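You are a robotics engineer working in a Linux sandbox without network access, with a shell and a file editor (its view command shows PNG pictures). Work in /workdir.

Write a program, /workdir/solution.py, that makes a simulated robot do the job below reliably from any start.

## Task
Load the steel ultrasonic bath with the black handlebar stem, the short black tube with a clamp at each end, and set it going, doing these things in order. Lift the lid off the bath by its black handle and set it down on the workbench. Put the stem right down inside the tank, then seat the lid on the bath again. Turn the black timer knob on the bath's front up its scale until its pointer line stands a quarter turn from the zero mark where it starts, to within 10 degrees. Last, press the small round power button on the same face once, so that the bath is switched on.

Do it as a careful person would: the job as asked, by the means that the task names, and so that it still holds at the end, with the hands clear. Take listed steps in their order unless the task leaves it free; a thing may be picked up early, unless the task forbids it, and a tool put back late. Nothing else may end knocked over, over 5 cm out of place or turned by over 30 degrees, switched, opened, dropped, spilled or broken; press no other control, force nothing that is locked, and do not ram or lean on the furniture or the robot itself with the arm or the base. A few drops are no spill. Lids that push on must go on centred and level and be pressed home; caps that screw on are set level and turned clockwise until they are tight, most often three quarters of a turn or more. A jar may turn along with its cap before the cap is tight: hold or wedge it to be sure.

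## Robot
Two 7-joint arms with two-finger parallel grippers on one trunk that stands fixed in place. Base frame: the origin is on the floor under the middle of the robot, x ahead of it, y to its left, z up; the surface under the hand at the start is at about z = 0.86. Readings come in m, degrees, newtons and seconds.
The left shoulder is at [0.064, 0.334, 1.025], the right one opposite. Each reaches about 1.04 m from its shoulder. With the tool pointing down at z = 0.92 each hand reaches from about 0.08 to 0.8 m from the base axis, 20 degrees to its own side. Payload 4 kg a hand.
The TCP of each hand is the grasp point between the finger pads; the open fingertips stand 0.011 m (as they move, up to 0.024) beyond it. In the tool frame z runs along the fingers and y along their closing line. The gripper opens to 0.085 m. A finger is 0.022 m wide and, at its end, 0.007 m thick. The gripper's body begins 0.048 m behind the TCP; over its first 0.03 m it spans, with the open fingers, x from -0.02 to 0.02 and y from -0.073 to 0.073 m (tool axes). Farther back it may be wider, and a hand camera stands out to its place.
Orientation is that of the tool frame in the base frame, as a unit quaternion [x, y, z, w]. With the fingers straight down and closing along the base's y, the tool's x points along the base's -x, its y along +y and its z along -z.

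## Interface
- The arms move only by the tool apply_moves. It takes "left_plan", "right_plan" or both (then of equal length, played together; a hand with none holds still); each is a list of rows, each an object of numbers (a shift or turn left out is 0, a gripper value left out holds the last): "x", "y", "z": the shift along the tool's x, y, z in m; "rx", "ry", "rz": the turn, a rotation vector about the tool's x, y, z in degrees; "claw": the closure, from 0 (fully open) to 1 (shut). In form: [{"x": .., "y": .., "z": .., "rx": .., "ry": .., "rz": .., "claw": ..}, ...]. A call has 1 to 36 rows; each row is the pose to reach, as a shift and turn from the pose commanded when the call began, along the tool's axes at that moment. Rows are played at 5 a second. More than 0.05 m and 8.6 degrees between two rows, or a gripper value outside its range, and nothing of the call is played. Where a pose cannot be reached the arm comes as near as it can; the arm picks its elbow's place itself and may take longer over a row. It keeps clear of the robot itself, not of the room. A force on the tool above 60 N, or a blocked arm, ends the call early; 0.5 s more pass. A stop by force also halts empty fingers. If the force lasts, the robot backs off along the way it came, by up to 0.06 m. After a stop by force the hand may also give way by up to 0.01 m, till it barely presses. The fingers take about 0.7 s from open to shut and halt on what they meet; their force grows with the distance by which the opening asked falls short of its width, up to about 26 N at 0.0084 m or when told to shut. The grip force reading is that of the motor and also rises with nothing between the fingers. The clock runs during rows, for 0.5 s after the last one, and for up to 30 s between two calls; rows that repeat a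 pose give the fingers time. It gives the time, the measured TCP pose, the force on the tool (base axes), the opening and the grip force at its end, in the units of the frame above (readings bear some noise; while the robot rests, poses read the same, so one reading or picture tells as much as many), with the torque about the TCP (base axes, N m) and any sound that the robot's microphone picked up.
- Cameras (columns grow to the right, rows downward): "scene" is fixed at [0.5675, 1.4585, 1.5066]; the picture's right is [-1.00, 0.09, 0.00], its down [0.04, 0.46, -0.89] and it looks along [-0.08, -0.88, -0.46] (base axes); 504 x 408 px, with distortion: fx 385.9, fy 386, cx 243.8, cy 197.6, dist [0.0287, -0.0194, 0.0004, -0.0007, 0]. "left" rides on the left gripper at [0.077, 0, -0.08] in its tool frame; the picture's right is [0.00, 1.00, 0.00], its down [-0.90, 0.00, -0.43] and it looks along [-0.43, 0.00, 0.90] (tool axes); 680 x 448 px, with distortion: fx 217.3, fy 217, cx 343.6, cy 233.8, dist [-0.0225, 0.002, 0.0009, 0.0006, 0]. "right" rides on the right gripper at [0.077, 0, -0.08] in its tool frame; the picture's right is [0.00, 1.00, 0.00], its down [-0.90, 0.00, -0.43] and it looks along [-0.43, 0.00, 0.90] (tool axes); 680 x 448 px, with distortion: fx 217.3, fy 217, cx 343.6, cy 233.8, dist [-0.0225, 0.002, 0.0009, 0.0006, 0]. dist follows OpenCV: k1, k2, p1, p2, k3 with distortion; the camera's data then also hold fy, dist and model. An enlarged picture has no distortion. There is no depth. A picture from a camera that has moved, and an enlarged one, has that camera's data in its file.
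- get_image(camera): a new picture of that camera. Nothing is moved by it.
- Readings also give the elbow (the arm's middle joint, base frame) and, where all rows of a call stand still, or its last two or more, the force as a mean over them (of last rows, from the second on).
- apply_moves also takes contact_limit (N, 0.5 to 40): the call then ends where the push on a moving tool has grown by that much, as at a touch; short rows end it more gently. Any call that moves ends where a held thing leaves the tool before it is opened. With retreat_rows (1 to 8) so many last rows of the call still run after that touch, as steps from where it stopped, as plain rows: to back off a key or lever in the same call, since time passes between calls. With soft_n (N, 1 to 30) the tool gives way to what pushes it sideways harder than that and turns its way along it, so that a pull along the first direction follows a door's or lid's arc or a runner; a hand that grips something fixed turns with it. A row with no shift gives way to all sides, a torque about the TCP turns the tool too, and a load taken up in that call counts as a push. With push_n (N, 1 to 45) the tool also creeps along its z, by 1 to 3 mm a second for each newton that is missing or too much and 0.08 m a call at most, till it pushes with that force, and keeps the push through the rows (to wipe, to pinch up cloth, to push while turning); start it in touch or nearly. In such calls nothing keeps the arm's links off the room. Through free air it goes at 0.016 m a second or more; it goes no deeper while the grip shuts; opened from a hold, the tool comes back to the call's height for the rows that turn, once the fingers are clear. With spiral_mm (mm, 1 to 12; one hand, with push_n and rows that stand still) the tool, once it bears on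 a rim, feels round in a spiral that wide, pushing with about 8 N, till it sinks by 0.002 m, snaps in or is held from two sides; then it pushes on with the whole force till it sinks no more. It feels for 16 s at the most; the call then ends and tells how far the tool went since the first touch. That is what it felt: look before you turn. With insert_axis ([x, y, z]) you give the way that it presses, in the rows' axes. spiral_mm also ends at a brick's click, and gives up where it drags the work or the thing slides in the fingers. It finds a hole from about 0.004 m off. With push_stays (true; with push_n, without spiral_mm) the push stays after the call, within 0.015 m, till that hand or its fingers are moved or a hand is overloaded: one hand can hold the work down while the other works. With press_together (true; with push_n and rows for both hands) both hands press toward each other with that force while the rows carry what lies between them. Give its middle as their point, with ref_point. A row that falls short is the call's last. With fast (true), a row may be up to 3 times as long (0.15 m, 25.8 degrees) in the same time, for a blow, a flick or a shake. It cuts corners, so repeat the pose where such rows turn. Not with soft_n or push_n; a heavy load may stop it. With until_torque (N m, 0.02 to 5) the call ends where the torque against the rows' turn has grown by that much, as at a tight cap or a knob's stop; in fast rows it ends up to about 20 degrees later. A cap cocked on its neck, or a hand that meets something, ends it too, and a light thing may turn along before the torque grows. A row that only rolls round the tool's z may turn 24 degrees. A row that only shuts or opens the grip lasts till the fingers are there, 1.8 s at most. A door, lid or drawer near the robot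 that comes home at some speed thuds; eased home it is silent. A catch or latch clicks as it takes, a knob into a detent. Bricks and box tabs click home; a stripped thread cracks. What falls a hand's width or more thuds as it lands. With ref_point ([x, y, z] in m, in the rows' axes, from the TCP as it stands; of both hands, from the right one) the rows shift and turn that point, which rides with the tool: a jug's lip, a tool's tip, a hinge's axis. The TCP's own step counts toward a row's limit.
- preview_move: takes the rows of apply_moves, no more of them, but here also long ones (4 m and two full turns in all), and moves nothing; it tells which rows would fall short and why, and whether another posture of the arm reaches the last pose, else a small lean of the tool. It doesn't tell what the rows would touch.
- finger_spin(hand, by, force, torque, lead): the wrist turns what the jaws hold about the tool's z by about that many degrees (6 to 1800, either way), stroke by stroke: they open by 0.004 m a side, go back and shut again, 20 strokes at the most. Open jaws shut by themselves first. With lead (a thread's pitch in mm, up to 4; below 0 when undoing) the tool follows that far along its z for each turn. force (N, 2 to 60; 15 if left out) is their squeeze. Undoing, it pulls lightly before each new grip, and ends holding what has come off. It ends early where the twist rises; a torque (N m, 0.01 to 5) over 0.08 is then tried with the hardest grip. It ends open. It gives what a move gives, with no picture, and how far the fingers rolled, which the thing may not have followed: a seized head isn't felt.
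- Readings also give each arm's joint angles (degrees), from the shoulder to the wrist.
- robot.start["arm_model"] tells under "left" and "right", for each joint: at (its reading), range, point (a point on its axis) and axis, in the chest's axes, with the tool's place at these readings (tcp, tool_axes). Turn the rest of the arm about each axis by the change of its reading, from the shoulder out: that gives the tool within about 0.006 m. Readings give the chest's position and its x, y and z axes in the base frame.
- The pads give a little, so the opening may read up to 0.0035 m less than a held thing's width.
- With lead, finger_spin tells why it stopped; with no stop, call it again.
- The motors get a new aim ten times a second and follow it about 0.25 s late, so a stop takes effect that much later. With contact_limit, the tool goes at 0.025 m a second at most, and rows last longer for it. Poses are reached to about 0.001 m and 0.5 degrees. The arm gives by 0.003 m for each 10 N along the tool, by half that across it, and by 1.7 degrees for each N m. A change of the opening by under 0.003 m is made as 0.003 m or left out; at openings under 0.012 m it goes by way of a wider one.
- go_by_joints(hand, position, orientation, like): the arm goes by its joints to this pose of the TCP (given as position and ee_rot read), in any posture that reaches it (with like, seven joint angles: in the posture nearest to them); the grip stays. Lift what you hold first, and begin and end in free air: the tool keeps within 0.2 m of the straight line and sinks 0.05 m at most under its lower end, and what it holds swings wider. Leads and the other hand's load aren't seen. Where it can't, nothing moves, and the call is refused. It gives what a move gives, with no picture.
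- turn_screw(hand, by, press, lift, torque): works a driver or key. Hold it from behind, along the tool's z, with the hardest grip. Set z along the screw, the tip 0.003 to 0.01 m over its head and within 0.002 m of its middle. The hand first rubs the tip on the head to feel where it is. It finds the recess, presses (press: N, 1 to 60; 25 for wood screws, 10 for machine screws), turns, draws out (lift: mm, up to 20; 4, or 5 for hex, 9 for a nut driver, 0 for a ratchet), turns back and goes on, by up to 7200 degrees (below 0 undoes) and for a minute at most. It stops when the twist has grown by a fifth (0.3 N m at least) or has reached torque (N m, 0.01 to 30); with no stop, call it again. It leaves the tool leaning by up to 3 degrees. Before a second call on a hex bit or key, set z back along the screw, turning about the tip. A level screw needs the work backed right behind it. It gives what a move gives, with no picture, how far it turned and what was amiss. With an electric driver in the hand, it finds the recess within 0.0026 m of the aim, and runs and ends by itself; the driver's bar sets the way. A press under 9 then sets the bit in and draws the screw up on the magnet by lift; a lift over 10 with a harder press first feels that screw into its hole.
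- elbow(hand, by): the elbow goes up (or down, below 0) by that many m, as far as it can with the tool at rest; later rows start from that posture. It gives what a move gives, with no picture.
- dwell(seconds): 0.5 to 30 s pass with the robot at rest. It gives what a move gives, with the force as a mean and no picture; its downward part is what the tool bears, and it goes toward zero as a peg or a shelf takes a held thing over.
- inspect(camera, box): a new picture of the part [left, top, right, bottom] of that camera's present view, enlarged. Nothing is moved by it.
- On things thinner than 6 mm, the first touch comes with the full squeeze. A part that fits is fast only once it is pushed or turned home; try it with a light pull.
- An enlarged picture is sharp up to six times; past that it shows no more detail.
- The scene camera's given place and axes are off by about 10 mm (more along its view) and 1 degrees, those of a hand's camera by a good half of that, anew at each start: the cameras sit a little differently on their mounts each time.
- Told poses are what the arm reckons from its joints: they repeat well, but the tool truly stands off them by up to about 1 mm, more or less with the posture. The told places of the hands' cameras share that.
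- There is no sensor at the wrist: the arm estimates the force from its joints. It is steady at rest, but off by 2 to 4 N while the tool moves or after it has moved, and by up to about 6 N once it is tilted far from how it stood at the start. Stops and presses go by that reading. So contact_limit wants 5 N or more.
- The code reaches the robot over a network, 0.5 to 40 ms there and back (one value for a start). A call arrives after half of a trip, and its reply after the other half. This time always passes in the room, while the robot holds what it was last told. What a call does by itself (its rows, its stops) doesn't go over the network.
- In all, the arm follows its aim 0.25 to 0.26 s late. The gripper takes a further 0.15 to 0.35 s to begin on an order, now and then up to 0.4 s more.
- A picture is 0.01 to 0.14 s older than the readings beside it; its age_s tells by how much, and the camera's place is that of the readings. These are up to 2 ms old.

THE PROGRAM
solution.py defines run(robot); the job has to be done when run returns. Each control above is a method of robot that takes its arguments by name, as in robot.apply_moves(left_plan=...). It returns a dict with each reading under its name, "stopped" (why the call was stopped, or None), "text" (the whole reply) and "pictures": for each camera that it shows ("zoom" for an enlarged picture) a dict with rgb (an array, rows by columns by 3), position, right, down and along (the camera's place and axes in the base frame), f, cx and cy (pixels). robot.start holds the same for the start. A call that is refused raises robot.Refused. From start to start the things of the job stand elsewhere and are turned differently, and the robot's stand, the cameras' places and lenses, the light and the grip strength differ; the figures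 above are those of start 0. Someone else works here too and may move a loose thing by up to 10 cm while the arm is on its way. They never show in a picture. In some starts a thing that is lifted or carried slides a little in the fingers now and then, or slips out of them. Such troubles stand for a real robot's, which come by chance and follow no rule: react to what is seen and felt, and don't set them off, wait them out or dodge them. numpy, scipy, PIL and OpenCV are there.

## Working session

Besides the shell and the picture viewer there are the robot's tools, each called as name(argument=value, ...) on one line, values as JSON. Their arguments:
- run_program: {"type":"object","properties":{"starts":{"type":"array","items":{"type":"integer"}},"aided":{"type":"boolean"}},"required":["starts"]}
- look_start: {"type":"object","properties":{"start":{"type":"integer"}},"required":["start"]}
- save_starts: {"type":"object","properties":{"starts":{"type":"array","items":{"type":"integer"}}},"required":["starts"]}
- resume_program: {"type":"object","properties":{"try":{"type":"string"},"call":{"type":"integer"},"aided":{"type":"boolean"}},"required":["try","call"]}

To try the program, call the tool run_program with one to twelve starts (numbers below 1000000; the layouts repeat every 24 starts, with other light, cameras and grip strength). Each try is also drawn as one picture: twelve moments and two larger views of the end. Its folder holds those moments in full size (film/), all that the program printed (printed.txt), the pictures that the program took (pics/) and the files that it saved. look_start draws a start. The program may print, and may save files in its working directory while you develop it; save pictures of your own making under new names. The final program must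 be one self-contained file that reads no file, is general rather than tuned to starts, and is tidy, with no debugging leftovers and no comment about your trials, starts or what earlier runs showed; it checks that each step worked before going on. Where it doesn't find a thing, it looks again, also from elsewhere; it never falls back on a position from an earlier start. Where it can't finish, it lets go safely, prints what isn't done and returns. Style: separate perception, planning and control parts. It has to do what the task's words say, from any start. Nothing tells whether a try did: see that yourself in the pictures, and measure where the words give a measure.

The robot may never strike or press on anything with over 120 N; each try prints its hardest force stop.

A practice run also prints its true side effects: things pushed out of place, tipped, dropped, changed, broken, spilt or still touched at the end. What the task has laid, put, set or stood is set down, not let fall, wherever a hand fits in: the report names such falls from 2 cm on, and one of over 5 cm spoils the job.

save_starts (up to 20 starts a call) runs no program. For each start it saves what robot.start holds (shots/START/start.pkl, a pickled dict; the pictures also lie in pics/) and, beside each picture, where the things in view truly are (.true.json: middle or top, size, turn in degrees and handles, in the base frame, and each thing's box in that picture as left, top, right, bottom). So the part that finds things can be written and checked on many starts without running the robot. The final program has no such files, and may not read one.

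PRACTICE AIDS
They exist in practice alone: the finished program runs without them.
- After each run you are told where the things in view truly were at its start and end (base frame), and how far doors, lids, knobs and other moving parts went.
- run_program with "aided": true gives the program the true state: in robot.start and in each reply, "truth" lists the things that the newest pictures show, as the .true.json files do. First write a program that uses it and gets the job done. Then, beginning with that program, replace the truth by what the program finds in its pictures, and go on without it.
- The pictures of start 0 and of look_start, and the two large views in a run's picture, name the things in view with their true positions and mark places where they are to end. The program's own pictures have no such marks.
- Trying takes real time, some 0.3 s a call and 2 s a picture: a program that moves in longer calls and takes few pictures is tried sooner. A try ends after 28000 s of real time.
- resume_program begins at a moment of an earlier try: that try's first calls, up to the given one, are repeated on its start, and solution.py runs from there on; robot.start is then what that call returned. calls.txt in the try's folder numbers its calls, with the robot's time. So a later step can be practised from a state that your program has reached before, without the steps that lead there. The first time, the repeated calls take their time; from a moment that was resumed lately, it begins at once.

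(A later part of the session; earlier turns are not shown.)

```bash
cd /workdir; cat src/65_plan.py
```

```text
# =============================================================================
# Planning: ways of the hand
# =============================================================================

TRAVEL_HEIGHT = 0.33  # over the bench
HANDLE_OPENING, KNOB_OPENING = 0.024, 0.036
RELEASE_PLAY = 0.006  # by how much the fingers open in the tank
STEM_LIFT = 0.07

# A way begins at travelling height. Its merit counts in degrees of joint freedom.
Way = namedtuple("Way", "waypoints merit detail")


class World:
    """What is known of the bench and of the things on it."""

    CLUTTER_DOUBT = 0.008

    def __init__(self, room, bath):
        self.room, self.bench, self.bath = room, room.bench, bath
        self.lid, self.stem = self.seat, None
        self.blocked = []  # spots where something was in the way of the lid
        room.leave_out(bath, (*-BATH_HALF - 0.03, -1), (*BATH_HALF + 0.03, 1))
        self.clutter = room.clutter_distance()

    @property
    def seat(self):
        return raised(self.bath, BATH_TOP)

    def note_stem(self, found):
        if self.stem is None:
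            self.room.leave_out(found.pose, (-0.085, -0.028, -1), (0.085, 0.028, 0.07))
            self.clutter = self.room.clutter_distance()
        self.stem = Stem(found.pose, found.shape)

    def distance(self, points):
        """From the bench, the bath and everything else that stays where it is."""
        return np.min([points[..., 2] - self.bench, housing_distance(place(inverse(self.bath), points)),
                       self.clutter(points) - self.CLUTTER_DOUBT], axis=0)

    def clearance(self, poses, points):
        """The least distance of the points from those things, for each pose."""
        return self.distance(place(np.asarray(poses), points)).min(-1)

    def at_travel_height(self, T):
        return raised(T, max(self.bench + TRAVEL_HEIGHT - T[2, 3], 0.0))


def choose(chain, world, present, ways, most=12):
    """The most promising of the ways that the arm can follow, each with a posture, the best first."""
    options = []
    for way in sorted(ways, key=lambda way: -way.merit)[:4 * most]:
        postures = chain.postures_for(way.waypoints, present, world.distance)
        options += [(way.merit + merit, way, posture) for posture, merit in postures[:2]]
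        if len(options) >= most:
            break
    return [option[1:] for option in sorted(options, key=lambda option: -option[0])]


def settle(misses, start):
    """The values near the start for which the misses are least."""
    return least_squares(misses, start, x_scale=0.01, max_nfev=40).x


def shortfall(distances, wanted):
    return np.maximum(wanted - distances, 0)


def survey_stations(chain, bench, knob):
    """Poses that show the bench before and beside the knob from all round, with the camera turned anew each time."""
    stations = ((-0.30, -0.16, 0.36, 10, 40), (-0.33, 0.02, 0.33, 0, 90), (-0.28, 0.24, 0.33, 10, 60),
                (-0.25, 0.40, 0.33, 10, 90), (-0.10, 0.34, 0.32, 14, 130), (-0.14, 0.10, 0.33, 15, 175),
                (-0.12, -0.04, 0.33, 15, 215), (-0.13, -0.20, 0.33, 15, 270))
    poses = []
    for ahead, aside, height, lean, roll in stations:
        position = np.array([np.clip(knob[0] + ahead, 0.3, 0.58), knob[1] + aside, bench + height])
        poses.append(chain.within_reach(pose(position) @ tool_attitude(bearing(position - chain.shoulder), lean, roll)))
    return poses


def ways_to_view(chain, world, lens, present, eyes, targets):
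    """Tool poses that put the camera at one of the eyes, with all targets in its picture."""
    heading = bearing(targets.mean(0) - chain.shoulder)
    attitudes = np.array([tool_attitude(heading, lean, roll)
                          for lean, roll in product((0, 15, 30, 45), range(0, 360, 20))])
    ways = []
    for rank, eye in enumerate(eyes):
        tools = pose(eye - place(attitudes, [lens.in_tool])[:, 0]) @ attitudes
        off_centre = lens.off_centre(tools, targets)
        hidden = np.mean(world.clutter(np.linspace(eye, targets, 30)[:-3]).min(0) < 0)
        fit = (off_centre < 1) & (chain.stretch(tools) < -0.005)
        for T, off in zip(tools[fit], off_centre[fit]):
            waypoints = [chain.within_reach(world.at_travel_height(T)), T]
            if world.clearance(densify(waypoints), hand_points(FULL_OPENING, 0.012)).min() > 0.02:
                ways.append(Way(waypoints, -10 * off - 0.03 * gap(present, T)[1] - 3 * rank - 30 * hidden, rank))
    return ways


# ----------------------------------------------------------------------------- the lid

LID_POINTS = level_grid(-LID_HALF, LID_HALF + 0.001, LID_HALF[1] / 4, 0.0).reshape(-1, 3) * (1.04, 1, 1)


@lru_cache(maxsize=None)
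def handle_grips():
    """Tool poses in the lid's frame that pinch its handle, as deep as the plate lets the fingers go."""
    fingers = np.vstack([hand_points(opening) for opening in (HANDLE_OPENING, 0.016, 0.008)])
    grips = []
    for across, lengthwise, flip in product((0, -10, 10, -20, 20, -28, 28, -36, 36), (0, -10, 10, -20, 20), (0, 180)):
        T = shift(z=HANDLE_HEIGHT) @ turn(X, across) @ turn(Y, lengthwise) @ DOWN @ turn(Z, flip)
        grips.append(backed(T, (place(T, fingers)[:, 2].min() - LID_THICKNESS - 0.0025) / T[2, 2]))
    return np.array(grips)


def parking_places(world, count=6):
    """Poses for the lid on bare parts of the bench, well away from the stem and near the bath."""
    spots = level_grid(world.room.low, world.room.high, 0.018, world.bench).reshape(-1, 3)
    bare = world.room.bare_distance()
    spots = spots[bare(spots) > LID_HALF[1] + 0.008]
    for blocked in world.blocked:
        spots = spots[np.linalg.norm(spots - blocked, axis=1) > 0.1]
    turns = np.arange(-75, 76, 15.0)
    places = (pose(spots)[:, None] @ turn(Z, yaw_of(world.bath) + turns)).reshape(-1, 4, 4)
    points = place(places, LID_POINTS)
    margin = np.minimum(bare(points), housing_distance(place(inverse(world.bath), points)) - 0.01).min(1)
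    from_stem = np.full(len(places), 1.0) if world.stem is None else box_distance(
        place(inverse(world.stem.pose), points), (-0.1, -0.02, -1), (0.075, 0.02, 1)).min(1)
    merit = (np.minimum(margin, 0.04) + 0.3 * np.minimum(from_stem, 0.08) - 0.0001 * np.tile(np.abs(turns), len(spots))
             - 0.03 * np.linalg.norm(origin(places) - origin(world.bath), axis=1))
    usable = (margin > 0.01) & (from_stem > 0.02)
    return best_distinct(places[usable], merit[usable], count, apart=0.05)


def lid_path(world, source, target):
    """The lid lifted, over the target and close to it, as low as the things between allow; and its clearance."""
    lowest = max(source[2, 3], target[2, 3]) + (0.03 if gap(source, target)[0] > 0.03 else 0.012)
    paths = []
    for extra in (0.0, 0.025, 0.05, 0.08):
        path = [at_height(T, lowest + extra) for T in (source, target)] + [raised(target, 0.012)]
        clearance = world.clutter(place(densify(path, 0.02), LID_POINTS)).min()
        paths.append((min(clearance, 0.025) - 0.05 * extra, path))
    clearance, path = max(paths, key=lambda option: option[0])
    return path, clearance


def lid_waypoints(chain, world, source, path, target, grip):
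    """Over the handle, near it, on it; along the lid's path, on the target and back from it."""
    near = backed(source @ grip, 0.05)
    return [chain.within_reach(world.at_travel_height(near)), near,
            *(T @ grip for T in (source, *path, target)), backed(target @ grip, 0.05)]


def ways_for_lid(chain, world, source, targets):
    """Ways to carry the lid from the source to one of the targets, of which the first are the better."""
    ways = []
    grips = handle_grips()
    depth = -np.linalg.norm(origin(grips) - (0, 0, HANDLE_HEIGHT), axis=1)
    for rank, target in enumerate(targets):
        path, lid_clearance = lid_path(world, source, target)
        reachable = np.all([chain.stretch(T @ grips) < 0 for T in (source, *path)], axis=0)
        for i in sorted(np.flatnonzero(reachable), key=lambda i: -depth[i])[:8]:
            waypoints = lid_waypoints(chain, world, source, path, target, grips[i])
            clearance = world.clearance(densify(waypoints, 0.05, 15), hand_points(HANDLE_OPENING, 0.012)).min()
            if clearance > 0.002:
                ways.append(Way(waypoints, 1500 * depth[i] + 1000 * lid_clearance - 3 * rank, (path, target, grips[i])))
    return ways


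# ----------------------------------------------------------------------------- the stem

def stem_grips(x):
    """Tool poses in the stem's frame that grip it at x, near one end, and point towards the other end."""
    return [backed(shift(x) @ turn(Y, np.sign(x) * pitch) @ DOWN @ turn(Z, flip), 0.008)
            for pitch, flip in product((-5, 5, 15, 25, 35, 45), (0, 180))]


def way_onto_stem(chain, world, grip):
    """The best way over the stem, near it and on it; its detail is the opening of the fingers."""
    on, ways = world.stem.pose @ grip, []
    for near, play in product((backed(on, 0.07), raised(on, 0.07)), (0.025, 0.013)):
        waypoints = [chain.within_reach(world.at_travel_height(near)), near, on]
        opening = world.stem.shape.width_at(grip) + play
        points = place(densify(waypoints, 0.015), hand_points(opening, 0.008))
        clearance = min(world.clutter(points).min() - world.CLUTTER_DOUBT, 0.015,
                        housing_distance(place(inverse(world.bath), points)).min(),
                        lid_distance(place(inverse(world.lid), points)).min())
        if clearance > -0.005:
            near_robot = shortfall(points[..., 0].min(), 0.12)
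            ways.append(Way(waypoints, 1500 * clearance - 200 * near_robot + 200 * play, opening))
    return max(ways, key=lambda way: way.merit, default=None)


class TankPlanner:
    """Plans how the held stem goes down into the tank. Its poses are those of the stem in the bath's frame."""

    SURE_TOUCH = 0.005  # the stem is to meet the floor this much before the hand is at its lowest

    def __init__(self, chain, world, grip):
        self.chain, self.world, self.grip = chain, world, grip
        self.points = world.stem.shape.points
        hand = hand_points(world.stem.shape.width_at(grip) + RELEASE_PLAY, 0.008)
        self.hand = place(grip, hand[hand[:, 2] > -0.18])

    def misses(self, T, hand_margin, stem_margin):
        """How far the hand and the stem are from keeping clear of the tank's walls, and the arm within reach."""
        off_floor = np.maximum(place(T, self.points), (-1, -1, TANK_FLOOR + 0.03))
        return np.r_[shortfall(housing_distance(place(T, self.hand)), hand_margin),
                     shortfall(housing_distance(off_floor), stem_margin),
                     4 * shortfall(-self.chain.stretch(self.world.bath @ T @ self.grip), 0.004)]

    def lowest(self, direction):
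        """One end on the tank's floor, and the held end as deep as the hand can go."""
        def stem_at(values):
            x, y, yaw, slant, roll = values
            T = shift(x, y) @ spin(10 * roll * X) @ turn(Z, direction) @ spin(10 * yaw * Z) @ spin(10 * slant * Y)
            return raised(T, TANK_FLOOR - self.SURE_TOUCH - place(T, self.points)[:, 2].min())

        def misses(values):
            T = stem_at(values)
            return np.r_[self.misses(T, 0.0045, 0.008), 0.08 * (T[2, 3] - TANK_FLOOR), 0.03 * values]

        return stem_at(settle(misses, np.array([0, 0, 0, -0.07 * np.sign(self.grip[0, 3]), 0.02])))

    def next_above(self, T, margin):
        def stem_at(values):
            return pose(origin(T) + (*values[:2], 0.015)) @ spin(10 * values[2:]) @ pose(rotation=T[:3, :3])

        def misses(values):
            return np.r_[self.misses(stem_at(values), margin, margin + 0.003), 0.3 * values]

        return stem_at(settle(misses, np.zeros(5)))

    def descent(self, direction):
        """From over the rim down to the floor, with the stem along the tank this way round; None if it cannot be."""
        stems = [self.lowest(direction)]
        if np.any(np.abs(place(stems[0], self.points)[:, :2]) > TANK_HALF):
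            return None
        while place(stems[-1], self.points)[:, 2].min() < BATH_TOP + 0.02:
            stems.append(self.next_above(stems[-1], min(0.0045 + 0.002 * len(stems), 0.016)))
        if any(self.misses(T, 0.002, 0.002)[:-1].any() for T in densify(stems, 0.004, 2.0)):
            return None
        return np.array(stems[::-1])


def way_across(chain, world, grip, lifted, entry):
    """The tool's way with the stem from where it was lifted to over the tank, as low as the things between allow.

    Its detail is its clearance.
    """
    shape = world.stem.shape
    load = np.vstack([hand_points(shape.width_at(grip), 0.015), place(inverse(grip), shape.points)])
    enough, ways = min(0.035, world.clearance(lifted, load) - 0.003), []
    for rise, extra, share in product((0.0, 0.08, 0.16, 0.24), (0.02, 0.06), (0.7, 0.5, 0.3)):
        corners = (raised(lifted, rise), at_height(between(lifted, entry, share), entry[2, 3] + extra), raised(entry, 0.02))
        waypoints = [chain.within_reach(T) for T in corners]
        clearance = world.clearance(densify([lifted, *waypoints], 0.025, 10), load).min()
        ways.append(Way([*waypoints, entry], 1000 * min(clearance, 0.035) - 30 * rise, clearance))
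        if clearance > enough:
            break
    return max(ways, key=lambda way: way.merit)


def ways_with_grip(chain, world, present, grip):
    """Ways to take the stem with this grip and to carry it down into the tank, one for each way round."""
    onto, lifted = way_onto_stem(chain, world, grip), raised(world.stem.pose @ grip, STEM_LIFT)
    if onto is None or not chain.postures_for(onto.waypoints[1:], present, world.distance):
        return []
    ways = []
    for descent in map(TankPlanner(chain, world, grip).descent, (0, 180)):
        if descent is None:
            continue
        tools = world.bath @ descent @ grip
        across = way_across(chain, world, grip, lifted, tools[0])
        merit = onto.merit + across.merit - 1000 * descent[-1, 2, 3] - 0.04 * gap(lifted, tools[0])[1]
        if across.detail > 0.0:
            ways.append(Way([*onto.waypoints, lifted, *across.waypoints, *tools[1:]], merit,
                            (grip, onto.detail, across.waypoints, descent)))
    return ways


def ways_for_stem(chain, world, present):
    """Ways to load the stem, held by its steerer end or, if the arm has few of those, by the other."""
    ways = []
    for x in (-0.038, 0.048):
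        ways += [way for grip in stem_grips(x) for way in ways_with_grip(chain, world, present, grip)]
        if len(choose(chain, world, present, ways, 3)) >= 3:
            break
    return ways


# ----------------------------------------------------------------------------- the knob and the button

def tip_pose(slope, roll, opening):
    """The tool in a frame on the bath's front, sloping down to it, its foremost fingertip edge at the origin."""
    T = turn(X, -90 - slope) @ turn(Z, 90 + roll)
    tips = place(T, rectangle((PAD_HALF_WIDTH, opening / 2 + 0.007), fingertip(opening)))
    return pose(-tips[tips[:, 1] > tips[:, 1].max() - 0.002].mean(0)) @ T


def front_clearance(world, tools, opening):
    """Clearance of the hand at the bath's front, but for the fingertips that are meant to be close to it."""
    points = hand_points(opening, 0.008)
    return world.clearance(tools, points[points[:, 2] < -0.012])


def way_to_front(chain, world, T, opening, up):
    """Down along the bath's front to a pose a little off T, as far out as the things there allow, and its clearance."""
    outward, best = -world.bath[:3, 1], (None, -1.0)
    for out in (0.05, 0.03, 0.015):
        near = pose(min(out, 0.02) * outward + up) @ T
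        over = pose(out * outward + up + 0.06 * Z) @ T
        waypoints = [chain.within_reach(world.at_travel_height(over)), over, near]
        clearance = min(front_clearance(world, densify(waypoints, 0.015), opening).min(), 0.02)
        if clearance > best[1]:
            best = waypoints, clearance
    return best


def on_knob(bath, grip, angles):
    """Tool poses on the knob, swung about its axis by these angles, clockwise as seen from the front."""
    return bath @ pose(KNOB) @ turn(Y, angles) @ grip


def ways_to_knob(chain, world, stroke):
    """Ways down to the knob that end with a stroke of at most this many degrees, the way its sign says."""
    angles = np.arange(-25.0, 35.1, 2.5)
    ways = []
    for slope, roll in ((40, 180), (46, 180), (51, 180), (45, 0), (53, 0), (60, 0)):
        grip = shift(y=-0.004) @ tip_pose(slope, roll, 2 * KNOB_RADIUS)
        clearance = front_clearance(world, on_knob(world.bath, grip, angles), KNOB_OPENING)
        spans = [(min(clearance[a:b + 1].min(), 0.008) * 3000 + 0.5 * min(angles[b] - angles[a], abs(stroke))
                  - 0.05 * abs(angles[a] + angles[b]), a, b) for a, b in combinations(range(len(angles)), 2)
                 if min(10, abs(stroke)) <= angles[b] - angles[a] < abs(stroke) + 2.5]
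        merit, a, b = max(spans)
        begin, end = (angles[a], angles[b]) if stroke > 0 else (angles[b], angles[a])
        start = on_knob(world.bath, grip, begin)
        radial = (world.bath @ turn(Y, begin))[:3, 2]
        waypoints, on_the_way = way_to_front(chain, world, start, KNOB_OPENING, 0.025 * radial)
        if min(clearance[a:b + 1].min(), on_the_way) > -0.002:
            ways.append(Way(waypoints + list(on_knob(world.bath, grip, np.linspace(begin, end, 4))),
                            merit + 1000 * min(on_the_way, 0.01) + 0.02 * roll, (grip, begin, end)))
    return ways


def ways_to_button(chain, world):
    """Ways that end with the shut fingertips on the button."""
    ways = []
    for slope, swing, roll in product((40, 50, 60), range(-30, 31, 10), (180, 0, 135, 225)):
        tip = turn(Y, swing) @ tip_pose(slope, roll, 0.0)
        T = world.bath @ pose(BUTTON - BUTTON_HEIGHT * Y) @ tip
        clearance = min(front_clearance(world, T, 0.0), 0.015)
        ways.append(Way([T], 2000 * clearance - 0.1 * abs(swing) - 0.1 * slope - 3 * (roll % 180 > 0), tip))
    complete = []
    for way in sorted(ways, key=lambda way: -way.merit)[:10]:
        waypoints, clearance = way_to_front(chain, world, way.waypoints[0], 0.0, np.zeros(3))
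        if clearance > -0.002:
            complete.append(Way(waypoints + way.waypoints, way.merit + 1000 * min(clearance, 0.015), way.detail))
    return complete
```

```bash
cd /workdir; cat src/10_base.py src/20_shapes.py src/70_arm.py
```

```text
"""Load the ultrasonic bath with the handlebar stem, set its timer and switch it on.

Parts of this file: geometry, shapes, perception, planning, control, the job.
Poses are 4 x 4 matrices (or stacks of them) in the base frame; lengths are in
metres and angles in degrees unless a comment says otherwise.
"""
from collections import namedtuple
from functools import lru_cache
from itertools import combinations, product

import cv2
import numpy as np
from scipy import ndimage
from scipy.optimize import least_squares
from scipy.spatial.transform import Rotation


class Trouble(Exception):
    """A step did not work out."""


class BathMoved(Trouble):
    """The pictures do not show the bath where it was."""


# =============================================================================
# Geometry
# =============================================================================

X, Y, Z = np.eye(3)


def unit(v):
    v = np.asarray(v, float)
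    return v / np.maximum(np.linalg.norm(v, axis=-1, keepdims=True), 1e-12)


def pose(position=(0.0, 0.0, 0.0), rotation=np.eye(3)):
    position, rotation = np.asarray(position, float), np.asarray(rotation, float)
    T = np.zeros(np.broadcast_shapes(position.shape[:-1], rotation.shape[:-2]) + (4, 4))
    T[..., :3, :3], T[..., :3, 3], T[..., 3, 3] = rotation, position, 1.0
    return T


def shift(x=0.0, y=0.0, z=0.0):
    return pose(np.stack(np.broadcast_arrays(x, y, z), -1))


def spin(vectors):
    """The pure turn by these rotation vectors (radians)."""
    vectors = np.asarray(vectors, float)
    matrices = Rotation.from_rotvec(vectors.reshape(-1, 3)).as_matrix()
    return pose(rotation=matrices.reshape(vectors.shape[:-1] + (3, 3)))


def turn(axis, degrees):
    return spin(np.radians(np.asarray(degrees, float))[..., None] * axis)


def flat_pose(x, y, z, yaw):
    return shift(x, y, z) @ turn(Z, yaw)


def inverse(T):
    return np.linalg.inv(T)


def place(T, points):
    """Points (n x 3) of a frame, seen from outside; one set for each pose."""
    return np.asarray(points, float) @ np.swapaxes(T[..., :3, :3], -1, -2) + T[..., None, :3, 3]


def origin(T):
    return T[..., :3, 3]


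def rotation_vector(T):
    """The turn of each pose, in radians."""
    vectors = Rotation.from_matrix(T[..., :3, :3].reshape(-1, 3, 3)).as_rotvec()
    return vectors.reshape(T.shape[:-2] + (3,))


def gap(A, B):
    """Distance and angle between two poses."""
    step = inverse(A) @ B
    return (np.linalg.norm(origin(step), axis=-1),
            np.degrees(np.linalg.norm(rotation_vector(step), axis=-1)))


def displacement(A, B, points):
    """The farthest that any of a thing's points lies apart between two of its poses."""
    return np.linalg.norm(place(A, points) - place(B, points), axis=-1).max()


def bearing(v):
    return np.degrees(np.arctan2(v[..., 1], v[..., 0]))


def yaw_of(T):
    return bearing(T[..., :3, 0])


def wrap(degrees, period=360.0):
    return (degrees + period / 2) % period - period / 2


def raised(T, height):
    return shift(z=height) @ T


def at_height(T, z):
    return raised(T, z - T[2, 3])


def between(start, end, share):
    """The poses at these shares of the straight leg from the start to the end."""
    leg, share = inverse(start) @ end, np.asarray(share)[..., None]
    return start @ pose(share * origin(leg)) @ spin(share * rotation_vector(leg))


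def densify(poses, step=0.03, angle=6.0):
    """Evenly spaced poses along straight legs through the given ones."""
    dense = [poses[0]]
    for start, end in zip(poses[:-1], poses[1:]):
        distance, degrees = gap(start, end)
        count = max(1, int(np.ceil(max(distance / step, degrees / angle))))
        dense.extend(between(start, end, np.arange(1, count + 1) / count))
    return np.array(dense)


def along(corners, spacing, closed=False):
    """Points along a polyline, no farther apart than the spacing."""
    corners = np.asarray(corners, float)
    if closed:
        corners = np.vstack([corners, corners[:1]])
    legs = [np.linspace(a, b, int(np.ceil(np.linalg.norm(b - a) / spacing)) + 1)[:-1]
            for a, b in zip(corners[:-1], corners[1:])]
    return np.vstack(legs if closed else legs + [corners[-1:]])


def circle(centre, a, b, radius, count):
    angles = np.linspace(0, 2 * np.pi, count, endpoint=False)[:, None]
    return np.asarray(centre) + radius * (np.cos(angles) * a + np.sin(angles) * b)


def box_distance(points, low, high):
    """Signed distance from an upright box."""
    beyond = np.maximum(np.subtract(low, points), np.subtract(points, high))
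    return np.linalg.norm(np.maximum(beyond, 0), axis=-1) + np.minimum(beyond.max(-1), 0)


# =============================================================================
# Shapes of the hand and of the things, each in its own frame
# =============================================================================

BENCH_HEIGHT = 0.86
FULL_OPENING = 0.085
PAD_HALF_WIDTH = 0.011
WRIST_TO_TCP = 0.31

# Bath: origin on the bench under its middle, x to the right along its front, y to its back.
BATH_HALF = np.array([0.135, 0.088])
BATH_FOOT, BATH_TOP = 0.012, 0.180
FRONT = -BATH_HALF[1]
TANK_HALF = np.array([0.107, 0.060])
TANK_FLOOR = 0.060
DIAL_PLATE = (0.0125, 0.0545, 0.012, 0.0535)  # left, right, bottom, top
DISPLAY = (-0.0775, -0.0165, 0.019, 0.0475)
KNOB = np.array([0.0335, FRONT, 0.032])
KNOB_RADIUS, KNOB_LENGTH = 0.011, 0.016
BUTTON = np.array([0.094, FRONT, 0.026])
BUTTON_HEIGHT = 0.005

# Lid: origin in the middle of its underside, x along the handle.
LID_HALF = np.array([0.131, 0.084])
LID_THICKNESS = 0.003
HANDLE_HEIGHT, HANDLE_HALF_LENGTH, HANDLE_RADIUS = 0.026, 0.0375, 0.0042
HANDLE_CORNERS = [(side * x, 0.0, z) for side in (-1, 1) for x, z in (
    (HANDLE_HALF_LENGTH, 0.005), (HANDLE_HALF_LENGTH, 0.015), (0.0343, 0.0228), (0.0265, HANDLE_HEIGHT))[::-side]]
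HANDLE_PARTS = tuple((a, b, HANDLE_RADIUS) for a, b in zip(HANDLE_CORNERS[:-1], HANDLE_CORNERS[1:]))

# Stem: origin in its middle, x towards the handlebar clamp, z along the steerer clamp.
# Each part is a cylinder: one end, the other end, radius.
STEM_PARTS = (
    ((-0.050, 0.0, 0.0), (0.054, 0.0, 0.0), 0.0155),
    ((-0.0505, 0.0, -0.020), (-0.0505, 0.0, 0.020), 0.0152),
    ((0.054, -0.019, 0.0), (0.054, 0.019, 0.0), 0.017),
    ((-0.068, -0.012, 0.011), (-0.068, 0.008, 0.011), 0.004),
    ((-0.068, -0.012, -0.011), (-0.068, 0.008, -0.011), 0.004),
) + tuple(((0.044, y, z), (0.070, y, z), 0.0045) for y in (-0.014, 0.014) for z in (-0.0165, 0.0165))


def finger_swing(opening):
    """How far the finger links have swung from fully open, in radians."""
    return np.arccos((opening / 2 - 0.0057) / 0.0575) - np.arctan2(0.044, 0.037)


def fingertip(opening):
    """How far the fingertips stand beyond the TCP."""
    swing = finger_swing(opening)
    return 0.011 + 0.037 * np.sin(swing) + 0.044 * (np.cos(swing) - 1)


@lru_cache(maxsize=None)
def hand_parts(opening, spacing=0.005):
    """Surface points of the hand's convex parts, in the tool frame."""
    def slab(outline, half_thickness):
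        yz = along(outline, spacing, closed=True)
        return np.vstack([np.c_[np.full(len(yz), x), yz] for x in (-half_thickness, half_thickness)])

    def link(a, b, radius, half_thickness):
        ends = np.vstack([circle(end, X[:2], Y[:2], radius, 10) for end in (a, b)])
        return slab(ends[cv2.convexHull(ends.astype(np.float32), returnPoints=False)[:, 0]], half_thickness)

    def block(xz, half_width):
        xz = along(xz, 2 * spacing, closed=True)
        ys = along([[-half_width], [half_width]], 3 * spacing)[:, 0]
        return np.vstack([np.c_[xz[:, 0], np.full(len(xz), y), xz[:, 1]] for y in ys])

    swing, tip, half = finger_swing(opening), fingertip(opening), opening / 2
    joint = (half + 0.0255, tip - 0.051)
    knuckle = (0.0306 + 0.0315 * np.cos(swing) + 0.0061 * np.sin(swing),
               -0.0835 + 0.0315 * np.sin(swing) - 0.0061 * np.cos(swing))
    finger = [
        slab([(half, tip), (half + 0.0075, tip), (half + 0.0075, tip - 0.038), (half, tip - 0.038)],
             PAD_HALF_WIDTH),
        slab([(half + 0.007, tip - 0.005), (half + 0.0135, tip - 0.008), (half + 0.0135, tip - 0.04),
              (half + 0.007, tip - 0.04)], 0.008),
        link((half + 0.0075, tip - 0.0445), joint, 0.006, 0.0135),
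        link(joint, knuckle, 0.0062, 0.014),
        link((half + 0.0075, tip - 0.0445), (0.0132, -0.0775), 0.006, 0.0195),
    ]
    palm = slab([(-0.02, -0.048), (0.02, -0.048), (0.042, -0.085), (0.0375, -0.1), (-0.0375, -0.1),
                 (-0.042, -0.085)], 0.011)
    camera = block([(0.064, -0.094), (0.087, -0.083), (0.099, -0.106), (0.076, -0.118)], 0.016)
    back_box = block([(-0.033, -0.084), (-0.056, -0.084), (-0.056, -0.123), (-0.033, -0.123)], 0.02)
    wrist_housing = block([(0.035, -0.138), (0.082, -0.138), (0.082, -0.172), (0.035, -0.172)], 0.046)
    body = np.vstack([circle((0, 0, z), X, Y, 0.038, 14) for z in np.arange(-0.1, -0.27, -0.02)])
    wrist = np.vstack([circle((0, 0, z), X, Y, 0.05, 12) for z in (-0.28, -0.31, -0.34)])
    return finger + [part * (1, -1, 1) for part in finger] + [palm, camera, back_box, wrist_housing, body, wrist]


def hand_points(opening, spacing=0.005):
    return np.vstack(hand_parts(round(opening, 3), spacing))


def cylinder_rims(start, end, radius, count=16):
    axis = unit(np.subtract(end, start))
    a = unit(np.cross(axis, X if abs(axis[0]) < 0.9 else Y))
    return np.vstack([circle(centre, a, np.cross(axis, a), radius, count) for centre in (start, end)])


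class StemShape:
    """The stem as it lies: rolled about its length, with its middle this high and its two ends this wide."""

    def __init__(self, roll, height, widths):
        self.height, self.widths = height, widths
        self.parts = [(*place(turn(X, roll), ends), radius) for *ends, radius in STEM_PARTS]
        tube = [circle((x, 0, 0), Y, Z, STEM_PARTS[0][2], 10) for x in np.arange(-0.03, 0.04, 0.01)]
        self.points = np.vstack([cylinder_rims(*part, count=10) for part in self.parts] + tube)

    def width_at(self, grip):
        return self.widths[int(grip[0, 3] > 0)]


STEM_SHAPES = (StemShape(0, 0.021, (0.031, 0.041)), StemShape(90, 0.018, (0.040, 0.041)))
Stem = namedtuple("Stem", "pose shape")


def rectangle(half, z):
    return np.array([(sx * half[0], sy * half[1], z) for sx, sy in ((-1, -1), (1, -1), (1, 1), (-1, 1))])


def on_front(left, right, bottom, top):
    return np.array([(left, FRONT, bottom), (right, FRONT, bottom), (right, FRONT, top), (left, FRONT, top)])


def housing_distance(points):
    """Signed distance from the bath's housing with its open tank, in the bath's frame."""
    outer = box_distance(points, (*-BATH_HALF, 0.0), (*BATH_HALF, BATH_TOP))
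    from_wall = np.min(TANK_HALF - np.abs(points[..., :2]), axis=-1)
    over_rim = points[..., 2] - BATH_TOP
    inner = np.where(over_rim > 0, np.hypot(from_wall, over_rim), from_wall)
    inner = np.minimum(inner, points[..., 2] - TANK_FLOOR)
    return np.where(from_wall > 0, np.maximum(inner, outer), np.maximum(outer, from_wall))


def lid_distance(points):
    """Signed distance from the lid with its handle, in the lid's frame."""
    plate = box_distance(points, (*-LID_HALF, 0.0), (*LID_HALF, LID_THICKNESS))
    reach = (HANDLE_HALF_LENGTH + HANDLE_RADIUS, HANDLE_RADIUS)
    return np.minimum(plate, box_distance(points, (*np.negative(reach), 0.0), (*reach, HANDLE_HEIGHT + HANDLE_RADIUS)))


# =============================================================================
# Control
# =============================================================================

class Arm:
    """One arm with its gripper and camera."""

    MOST_ROWS = 36

    def __init__(self, robot, side):
        self.robot, self.side = robot, side
        self.reading = robot.start
        self.mount = Mount()
        chest = pose(robot.start["chest position"], np.transpose(robot.start["chest axes"]))
        self.chain = Chain(robot.start["arm_model"][side], chest)

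    def _value(self, name):
        return np.array(self.reading[f"{self.side}_{name}"], float)

    @property
    def tool(self):
        return pose(self._value("position"), Rotation.from_quat(self._value("ee_rot")).as_matrix())

    @property
    def joints(self):
        return np.radians(self._value("joint angles"))

    @property
    def opening(self):
        return float(self._value("width"))

    @property
    def force(self):
        return self._value("force")

    def view_of(self, picture):
        return View(picture, self.mount, self.tool, min(self.opening, FULL_OPENING))

    def look(self):
        return self.view_of(self.robot.get_image(camera=self.side)["pictures"][self.side])

    def look_closer(self, view, points):
        """An enlarged picture of the part of the present view that holds these points."""
        pixels = view.project(points)[0]
        middle = (pixels.min(0) + pixels.max(0)) / 2
        half = view.size / 2 * np.clip((np.ptp(pixels, axis=0) / view.size).max(), 0.17, 1.0)
        middle = np.clip(middle, half, view.size - half)
        box = [int(v) for v in (*(middle - half), *(middle + half))]
        return self.view_of(self.robot.inspect(camera=self.side, box=box)["pictures"]["zoom"])

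    def wait(self, seconds=0.6):
        self.reading = self.robot.dwell(seconds=seconds)

    def _plan(self, steps, opening=None):
        """Rows for poses that are given relative to the tool."""
        rows = [dict(zip(("x", "y", "z", "rx", "ry", "rz"), map(float, (*origin(T), *np.degrees(rotation_vector(T))))))
                for T in steps]
        if opening is not None:
            for row in rows:
                row["claw"] = float(np.clip(1 - opening / FULL_OPENING, 0, 1))
        return {f"{self.side}_plan": rows}

    def play(self, steps, opening=None, **options):
        """One call of rows. Gives the reason of a stop, or None."""
        try:
            self.reading = self.robot.apply_moves(**self._plan(steps, opening), **options)
        except self.robot.Refused as refusal:
            raise Trouble(f"a move was refused ({refusal})") from refusal
        return self.reading["stopped"]

    def set_opening(self, opening):
        if abs(opening - self.opening) > 0.002:
            self.play([np.eye(4)], opening)

    def pinch(self, least, most):
        """Shut the fingers on something whose width lies in this range."""
        self.set_opening(0.0)
        if not least < self.opening < most:
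            raise Trouble(f"the fingers shut to {1000 * self.opening:.0f} mm")

    def move(self, *waypoints, step=0.03, angle=6.0, **options):
        """Straight legs through the waypoints. Gives the reason of a stop, or None."""
        path = densify([self.tool, *waypoints], step, angle)[1:]
        while len(path):
            steps = inverse(self.tool) @ path[:self.MOST_ROWS]
            too_far = np.flatnonzero(gap(np.eye(4), steps)[1] > 120)
            count = too_far[0] if len(too_far) else len(steps)
            stop = self.play(steps[:count], **options)
            distance, degrees = gap(self.tool, path[count - 1])
            if stop or distance > 0.012 or degrees > 2.5:
                return stop or "the arm fell short"
            path = path[count:]
        return None

    def go(self, *waypoints, **options):
        """A move that has to arrive."""
        stop = self.move(*waypoints, **options)
        if stop:
            raise Trouble(stop)

    def go_exactly(self, *waypoints, **options):
        self.go(*waypoints, **options)
        for _ in range(2):
            distance, degrees = gap(self.tool, waypoints[-1])
            if distance > 0.0008 or degrees > 0.5:
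                self.go(waypoints[-1])

    def travel(self, goal, posture):
        """Go to a pose by the joints, in about this posture. Tells whether the robot could."""
        try:
            self.reading = self.robot.go_by_joints(
                hand=self.side, position=origin(goal).tolist(),
                orientation=Rotation.from_matrix(goal[:3, :3]).as_quat().tolist(),
                like=np.degrees(posture).tolist())
        except self.robot.Refused:
            return False
        if self.reading["stopped"]:
            raise Trouble(self.reading["stopped"])
        return True

    def travel_high(self, goal):
        """Travel to a pose high over the bench. Tells whether the arm got there."""
        postures = self.chain.postures_for([goal], self.joints, lambda points: points[..., 2] - BENCH_HEIGHT - 0.2)
        return any(self.travel(goal, posture) for posture, _ in postures[:3])

    def can_follow(self, waypoints):
        """Whether the robot says that it reaches all these poses from here."""
        reply = self.robot.preview_move(**self._plan(inverse(self.tool) @ np.array(waypoints)))
        return "every row is in reach" in reply["text"]
```

```bash
cd /workdir; cat src/78_scout.py src/55_room.py; sed -n 45,75p runs/020_start5/notes.txt | cut -c1-400; cat runs/020_start5/printed.txt; cat runs/020_start5/calls.txt | head -80
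```

```text
# =============================================================================
# Looking about
# =============================================================================

def first_sight_of_bath(arms):
    def best_in(views):
        return best_of(search_bath([view], BENCH_HEIGHT, (0.35, -0.9), (1.0, 0.9)) for view in views)

    found = best_in(arm.look() for arm in arms)
    for aside, arm in product((0.3, 0.55, 0.15), arms):
        side = np.sign(arm.chain.shoulder[1])
        lookout = shift(0.35, side * aside, BENCH_HEIGHT + 0.36) @ tool_attitude(0, 40, side * 150)
        if found.score <= 0.84 and arm.travel_high(lookout):
            found = best_in([arm.look()])
    if found.score <= 0.84:
        raise Trouble("the bath is nowhere to be seen")
    return found.pose


def locate_bath(views, bench, roughly):
    knob = place(roughly, [KNOB])[0]
    found = search_bath(views, bench, knob[:2] - 0.18, knob[:2] + 0.18)
    found = fit_edges(views, found.pose, lambda eye: bath_edges(eye, False), (0.008, 0.004, 0.002))
    if found.score < 0.45:
        raise Trouble("the bath is not where it seemed to be")
    return found.pose


def survey(arms, aside):
    """Choose the working arm, tune its camera and map the bench, from stations shifted aside by this much."""
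    bath = first_sight_of_bath(arms)
    arm, idle = sorted(arms, key=lambda arm: np.linalg.norm(arm.chain.shoulder - origin(bath)))
    side = np.sign(idle.chain.shoulder[1])
    idle.travel_high(shift(0.3, side * 0.52, BENCH_HEIGHT + 0.36) @ tool_attitude(0, 0, -side * 60))
    stations = survey_stations(arm.chain, BENCH_HEIGHT, place(bath, [KNOB])[0] + aside * Y)
    views = [arm.look() for station in stations if arm.travel_high(station)]
    bench = calibrate(arm.mount, views)
    bath = locate_bath(views, bench, bath)
    room = Room(bench, (0.12, bath[1, 3] - 0.45), (1.0, bath[1, 3] + 0.7))
    for view in views:
        room.add(view)
    world = World(room, bath)
    stem = search_stem(views, Surface(bath, 0.0), room.low, room.high)
    if stem.score > 0.55:
        world.note_stem(stem)
    return Scout(Hand(arm, world), Lens(views[-1], arm.tool))


class Scout:
    """Takes the hand's camera to where it sees what the job has to know."""

    def __init__(self, hand, lens):
        self.hand, self.arm, self.world, self.lens = hand, hand.arm, hand.world, lens

    def views(self, eyes, targets, count):
        """Pictures of the targets, each from another of the eyes, of which the first are the better."""
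        eyes = list(eyes)
        for _ in range(count):
            ways = ways_to_view(self.arm.chain, self.world, self.lens, self.arm.tool, eyes, targets)
            way = next((way for way in ways if displacement(way.waypoints[-1], self.arm.tool, 0.1 * np.eye(3)) < 0.004), None)
            if way is None or self.arm.opening < FULL_OPENING - 0.003:
                self.hand.withdraw()
                self.arm.set_opening(FULL_OPENING)
                try:
                    way = self.hand.begin(ways, "look")
                except Trouble:
                    return
                self.arm.go(*way.waypoints[1:])
            del eyes[way.detail]
            yield self.arm.look()

    def views_over(self, spot, count):
        """Pictures of a spot from straight above, or as nearly so as the arm can."""
        homeward = unit((self.arm.chain.shoulder - spot) * (1, 1, 0))
        eyes = [(*(spot + aside * homeward)[:2], self.world.bench + height)
                for aside, height in ((0.02, 0.36), (0.07, 0.38), (-0.06, 0.4), (0.14, 0.38), (0.22, 0.42))]
        return self.views(np.array(eyes), circle(spot, X, Y, 0.08, 8), count)

    def search_about(self, last_seen):
        """Pictures, each with the corners of the part to search: where a thing was last, then all over the bench."""
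        likely = [spot for spot in (self.hand.lost_at, last_seen) if spot is not None]
        self.hand.lost_at = None
        elsewhere = [np.array([x, self.world.bath[1, 3] + aside, self.world.bench])
                     for aside, x in product((0.25, 0.0, 0.48, -0.24), (0.36, 0.58, 0.8))]
        if likely:
            elsewhere.sort(key=lambda spot: np.linalg.norm(spot - likely[0]))
        for spot, count in [(spot, 2) for spot in likely] + [(spot, 1) for spot in elsewhere]:
            spot = np.array([*spot[:2], min(spot[2], self.world.bench + BATH_TOP)])
            for view in self.views_over(spot, count):
                yield view, spot[:2] - 0.25, spot[:2] + 0.25

    def find_bath(self):
        world = self.world
        self.hand.withdraw()
        self.arm.set_opening(FULL_OPENING)
        stations = survey_stations(self.arm.chain, world.bench, place(world.bath, [KNOB])[0])
        views = [self.arm.look() for station in stations[:3] + stations[5:] if self.arm.travel_high(station)]
        world.bath = locate_bath(views, world.bench, world.bath)

    def check_open_bath(self, view):
        """Make sure of the bath's place by its tank's rim, and refine it."""
        bath = self.world.bath
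        found = fit_edges([view], bath, lambda eye: bath_edges(eye, True), (0.008, 0.004, 0.002))
        if found.score < 0.35 or displacement(found.pose, bath, rectangle(TANK_HALF, 0.0)) > 0.0045:
            raise BathMoved("the tank is not where it was")
        if found.score > 0.6:
            self.world.bath = found.pose

    def find_lid(self):
        world = self.world
        for view, low, high in self.search_about(origin(world.lid)):
            found = best_of(search_lid(view, Surface(world.bath, height), low, high) for height in (0.0, BATH_TOP))
            if found.score > 0.55:
                world.lid = found.pose
                return world.lid
        raise Trouble("the lid is nowhere to be seen")

    def find_stem(self):
        world = self.world
        for view, low, high in self.search_about(None if world.stem is None else origin(world.stem.pose)):
            found = best_of(search_stem([view], Surface(world.bath, height), low, high)
                            for height in (0.0, TANK_FLOOR, BATH_TOP))
            if found.score > 0.62:
                world.note_stem(found)
                if lies_in_tank(found, world.bath):
                    self.check_open_bath(view)
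                return world.stem
        raise Trouble("the stem is nowhere to be seen")

    def watch(self, name, expected, fit):
        """The pose of a thing close before the fingers, once two pictures agree that it lies still."""
        for look in range(5):
            found = fit(self.arm.look(), expected)
            if found.score < 0.55:
                break
            if look and gap(found.pose, expected)[0] < 0.001:
                return found.pose
            expected = found.pose
            self.arm.wait(0.8)
        raise Trouble(f"the {name} is no longer where it was")

    def watch_lid(self):
        self.world.lid = self.watch("lid", self.world.lid, lambda view, T: fit_edges(
            [view], T, handle_edges, (0.008, 0.004, 0.002), (0, 1), 0.0015))

    def watch_stem(self):
        expected, shape = self.world.stem
        self.world.stem = Stem(self.watch("stem", expected, lambda view, T: fit_stem(
            [view], T, shape, tolerance=0.0015)), shape)

    def check_held_stem(self, grip):
        found = fit_held_stem(self.arm.look(), self.arm.tool, grip, self.world.stem.shape)
        if found.score < 0.55 or gap(found.pose @ grip, self.arm.tool)[1] > 15:
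            raise Trouble("the stem has slid in the fingers")

    def read_panel(self):
        """The angle of the knob's pointer, and whether the display is lit."""
        bath = self.world.bath
        eyes = place(bath, [(x, FRONT - out, height) for out, height in ((0.15, 0.15), (0.17, 0.22), (0.2, 0.31))
                            for x in (0.03, 0.1, -0.05)])
        panel = place(bath, on_front(DISPLAY[0] - 0.008, BUTTON[0] + 0.012, 0.005, 0.06))
        for view in self.views(eyes, np.vstack([panel, place(bath, [KNOB])]), 3):
            close = self.arm.look_closer(view, panel)
            found = fit_edges([close], bath, lambda eye: bath_edges(eye, False), (0.006, 0.002, 0.001))
            angle = pointer_angle(close, found.pose)
            if found.score > 0.6 and displacement(found.pose, bath, [KNOB, BUTTON]) < 0.006 and angle is not None:
                return angle, display_is_lit(close, found.pose)
        raise BathMoved("the bath's panel cannot be read")


# =============================================================================
# Perception: free space over the bench
# =============================================================================

def wood_mask(view):
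    """The pixels that have the colour of the bench's top."""
    red, green, blue = np.moveaxis(view.colour, 2, 0)
    yellowness, redness = green - blue, red - green
    warm = view.clear & (yellowness > 0.22) & (view.grey > np.percentile(view.grey, 95) - 1.0)
    if warm.mean() < 0.02:
        return np.zeros(view.grey.shape, bool)
    wood = ((yellowness > 0.55 * np.median(yellowness[warm])) & (redness > -0.03) & (redness < yellowness + 0.12)
            & (view.grey > np.median(view.grey[warm]) - 1.1))
    return view.clear & (cv2.medianBlur(wood.astype(np.uint8), 3) > 0)


def bench_outline(wood):
    """The pixels that have the bench behind them."""
    count, labels, stats, _ = cv2.connectedComponentsWithStats(wood.astype(np.uint8))
    large = (stats[:, cv2.CC_STAT_AREA] > 0.01 * wood.size) & (np.arange(count) > 0)
    outline = np.zeros(wood.shape, np.uint8)
    if large.any():
        cv2.fillConvexPoly(outline, cv2.convexHull(cv2.findNonZero(large[labels].astype(np.uint8))), 1)
    return cv2.erode(outline, np.ones((9, 9)))


class Room:
    """What stands on the bench, carved out of a block of cells by every view that sees wood through them."""

    CELL, FINE, HEIGHT = 0.008, 0.002, 0.26

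    def __init__(self, bench, low, high):
        self.bench, self.low, self.high = bench, np.array(low), np.array(high)
        heights = bench + np.arange(self.CELL / 2, self.HEIGHT, self.CELL)
        self.cells = np.stack([level_grid(low, high, self.CELL, z) for z in heights], 2).astype(np.float32)
        self.doubts = np.zeros(self.cells.shape[:3], np.int16)  # below zero where the cell is known to be free
        self.top = level_grid(low, high, self.FINE, bench)
        self.slants = np.full((2,) + self.top.shape[:2], 1.2, np.float32)  # of the two steepest looks at the top
        self.clean = np.zeros((2,) + self.top.shape[:2], bool)

    def add(self, view):
        wood = wood_mask(view)
        verdict = np.where(cv2.erode(wood.astype(np.uint8), np.ones((3, 3))), -1, bench_outline(wood).astype(int))
        undecided = self.doubts >= 0
        verdicts, seen = view.look_up(verdict.astype(np.float32), self.cells[undecided])
        self.doubts[undecided] = np.where(seen & (verdicts < -0.9), -1, self.doubts[undecided] + (seen & (verdicts > 0)))
        if wood.any():
            self._add_top(view, wood | (view.grey > np.median(view.grey[wood])))

    def _add_top(self, view, wood):
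        layers, seen = view.look_up(np.dstack([view.grey, wood.astype(np.float32)]), self.top)
        step = ndimage.morphological_gradient(layers[..., 0], 3)
        clean = (layers[..., 1] > 0.5) & (step < 0.33)
        slant = np.linalg.norm(self.top[..., :2] - view.eye[:2], axis=-1) / (view.eye[2] - self.bench)
        slants = np.concatenate([self.slants, np.where(ndimage.binary_erosion(seen), slant, 9.0)[None]])
        order = np.argsort(slants, axis=0, kind="stable")[:2]
        self.slants = np.take_along_axis(slants, order, 0)
        self.clean = np.take_along_axis(np.concatenate([self.clean, clean[None]]), order, 0)

    def leave_out(self, T, low, high):
        """Forget what lies in a box of the frame T: a thing that is reckoned with by its own shape."""
        self.doubts[box_distance(place(inverse(T), self.cells.reshape(-1, 3)), low, high).reshape(self.doubts.shape) < 0] = -1

    def clutter_distance(self):
        """A function that gives the distance of points from the things on the bench."""
        filled = self.doubts >= 2
        labels, _ = ndimage.label(filled, np.ones((3, 3, 3)))
        standing = np.isin(labels, np.unique(labels[:, :, :3])) & filled
        field = (ndimage.distance_transform_edt(~standing) - ndimage.distance_transform_edt(standing)) * self.CELL

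        def distance(points):
            index = (points - self.cells[0, 0, 0]) / self.CELL
            return ndimage.map_coordinates(field, np.moveaxis(index, -1, 0), order=1, mode="constant", cval=0.1)
        return distance

    def bare_distance(self):
        """A function that gives how far points lie inside the bare parts of the bench's top."""
        labels, _ = ndimage.label(~self.clean.all(axis=0), np.ones((3, 3)))
        taken = (labels > 0) & (np.bincount(labels.ravel())[labels] > 25)
        field = ndimage.distance_transform_edt(~taken) * self.FINE

        def distance(points):
            index = (points[..., :2] - self.low) / self.FINE
            return ndimage.map_coordinates(field, np.moveaxis(index, -1, 0), order=0, mode="constant", cval=0.0)
        return distance


    search_stem 0.77 [ 265.1 -144.7  881.1] y83.2 t0.0 0.031 
    search_stem 0.00 [0. 0. 0.] y0.0 t0.0  
    search_stem 0.00 [0. 0. 0.] y0.0 t0.0  
  -> False
STEP load_stem 104.3 calls 54
    way to carry the stem: 8 ways, merit -52.0, end [ 735.1 -327.5 1002.5] y-81.3 t159.6 [   7.  -16.   -4.   95.  -16.   96. -110.] grip [-40.1   0.    7.7] y180.0 t165.0 0.056 low [  0.    1.2 112.9] y-172.0 t35.4
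  picture 15 t=125.0 by watch
    fit_stem 0.77 [ 264.8 -144.6  881.1] y83.2 t0.0 0.031 moved [0.  0.3 0. ] y0.0 t0.0
  picture 16 t=126.5 by watch
    fit_stem 0.78 [ 264.8 -144.5  881.1] y83.4 t0.0 0.031 moved [ 0.1 -0.   0. ] y0.2 t0.0
    felt: left [-0.5  0.2  0.1] [-0.8  0.2  1. ]
    pinch 0.0308 [-0.1  0.7  0. ]
  picture 17 t=133.1 by check_held_stem
    fit_held_stem 0.97 [ 264.3 -144.9  949.7] y83.5 t2.2 0.031 moved [-0.3  0.2 -1.4] y0.0 t2.0
  picture 18 t=138.8 by load_stem
    fit_edges 1.00 [ 729.8 -300.   860.1] y-90.0 t0.0  moved [ 0.3 -0.3  0. ] y-0.3 t0.0
    felt: left [ 0.1  0.3 -2.1] [-0.1 -1.2  3.2]
    lowered: above the planned end by -5.9 [-0.1 -1.2  3.2] [0.08 0.15 0.01]
  -> None
STEP stem_is_in 151.4 calls 73
    way to look: 150 ways, merit -7.6, end [ 720.2 -219.8 1132. ] y-77.8 t165.0 [  9.  40.  -6.  24.   7. 102. -88.] 
  picture 19 t=162.4 by views
    search_stem 0.45 [ 954.  -169.4  878.1] y-86.7 t0.0 0.04 
    search_stem 0.80 [ 730.6 -306.7  941.1] y98.1 t0.0 0.031 
    search_stem 0.33 [ 765.4 -286.6 1061.1] y94.1 t0.0 0.031 
    fit_edges 1.00 [ 730.  -300.   860.1] y-90.2 t0.0  moved [-0.   0.2  0. ] y-0.2 t0.0
  -> True
STEP lid_is_seated 162.4 calls 80
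    way to look: 226 ways, merit -7.0, end [ 409.    33.4 1132. ] y-43.4 t165.0 [ 45.  16.  -4.  63.   4.  86. -92.] 
  picture 20 t=172.1 by views
    search_lid 0.81 [462.1 -27.5 860.1] y-59.5 t0.0  
bath_is_on The job is done.
1 0.1 s get_image
2 0.9 s get_image
3 5.5 s go_by_joints
4 11.2 s go_by_joints
5 11.2 s get_image
6 14.3 s go_by_joints
7 14.3 s get_image
8 16.7 s go_by_joints
9 16.7 s get_image
10 19.0 s go_by_joints
11 19.0 s get_image
12 21.9 s go_by_joints
13 21.9 s get_image
14 25.2 s go_by_joints
15 25.2 s get_image
16 28.2 s go_by_joints
17 28.2 s get_image
18 32.0 s go_by_joints
19 32.0 s get_image
20 55.5 s go_by_joints
21 55.5 s preview_move
22 56.6 s apply_moves
23 56.6 s get_image
24 60.4 s apply_moves
25 62.1 s apply_moves
26 65.8 s go_by_joints
27 65.8 s preview_move
28 66.9 s apply_moves
29 66.9 s get_image
30 68.4 s dwell
31 68.4 s get_image
32 69.4 s apply_moves
33 71.1 s apply_moves
34 72.2 s apply_moves
35 74.1 s apply_moves
36 80.2 s apply_moves
37 82.7 s apply_moves
38 83.5 s apply_moves
39 84.3 s apply_moves
40 87.0 s apply_moves
41 87.9 s apply_moves
42 89.4 s apply_moves
43 91.3 s apply_moves
44 93.6 s apply_moves
45 95.1 s apply_moves
46 97.1 s go_by_joints
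47 97.1 s preview_move
48 98.0 s apply_moves
49 98.0 s get_image
50 100.9 s apply_moves
51 103.4 s go_by_joints
52 103.4 s preview_move
53 104.3 s apply_moves
54 104.3 s get_image
55 115.8 s apply_moves
56 121.6 s go_by_joints
57 121.6 s preview_move
58 122.9 s apply_moves
59 125.0 s apply_moves
60 125.0 s get_image
61 126.5 s dwell
62 126.5 s get_image
63 127.7 s apply_moves
64 129.6 s apply_moves
65 131.4 s apply_moves
66 133.1 s apply_moves
67 133.1 s get_image
68 138.8 s apply_moves
69 138.8 s get_image
70 146.7 s apply_moves
71 148.8 s apply_moves
72 150.3 s apply_moves
73 151.4 s dwell
74 156.7 s apply_moves
75 157.6 s apply_moves
76 159.1 s apply_moves
77 161.2 s go_by_joints
78 161.2 s preview_move
79 162.4 s apply_moves
80 162.4 s get_image
```

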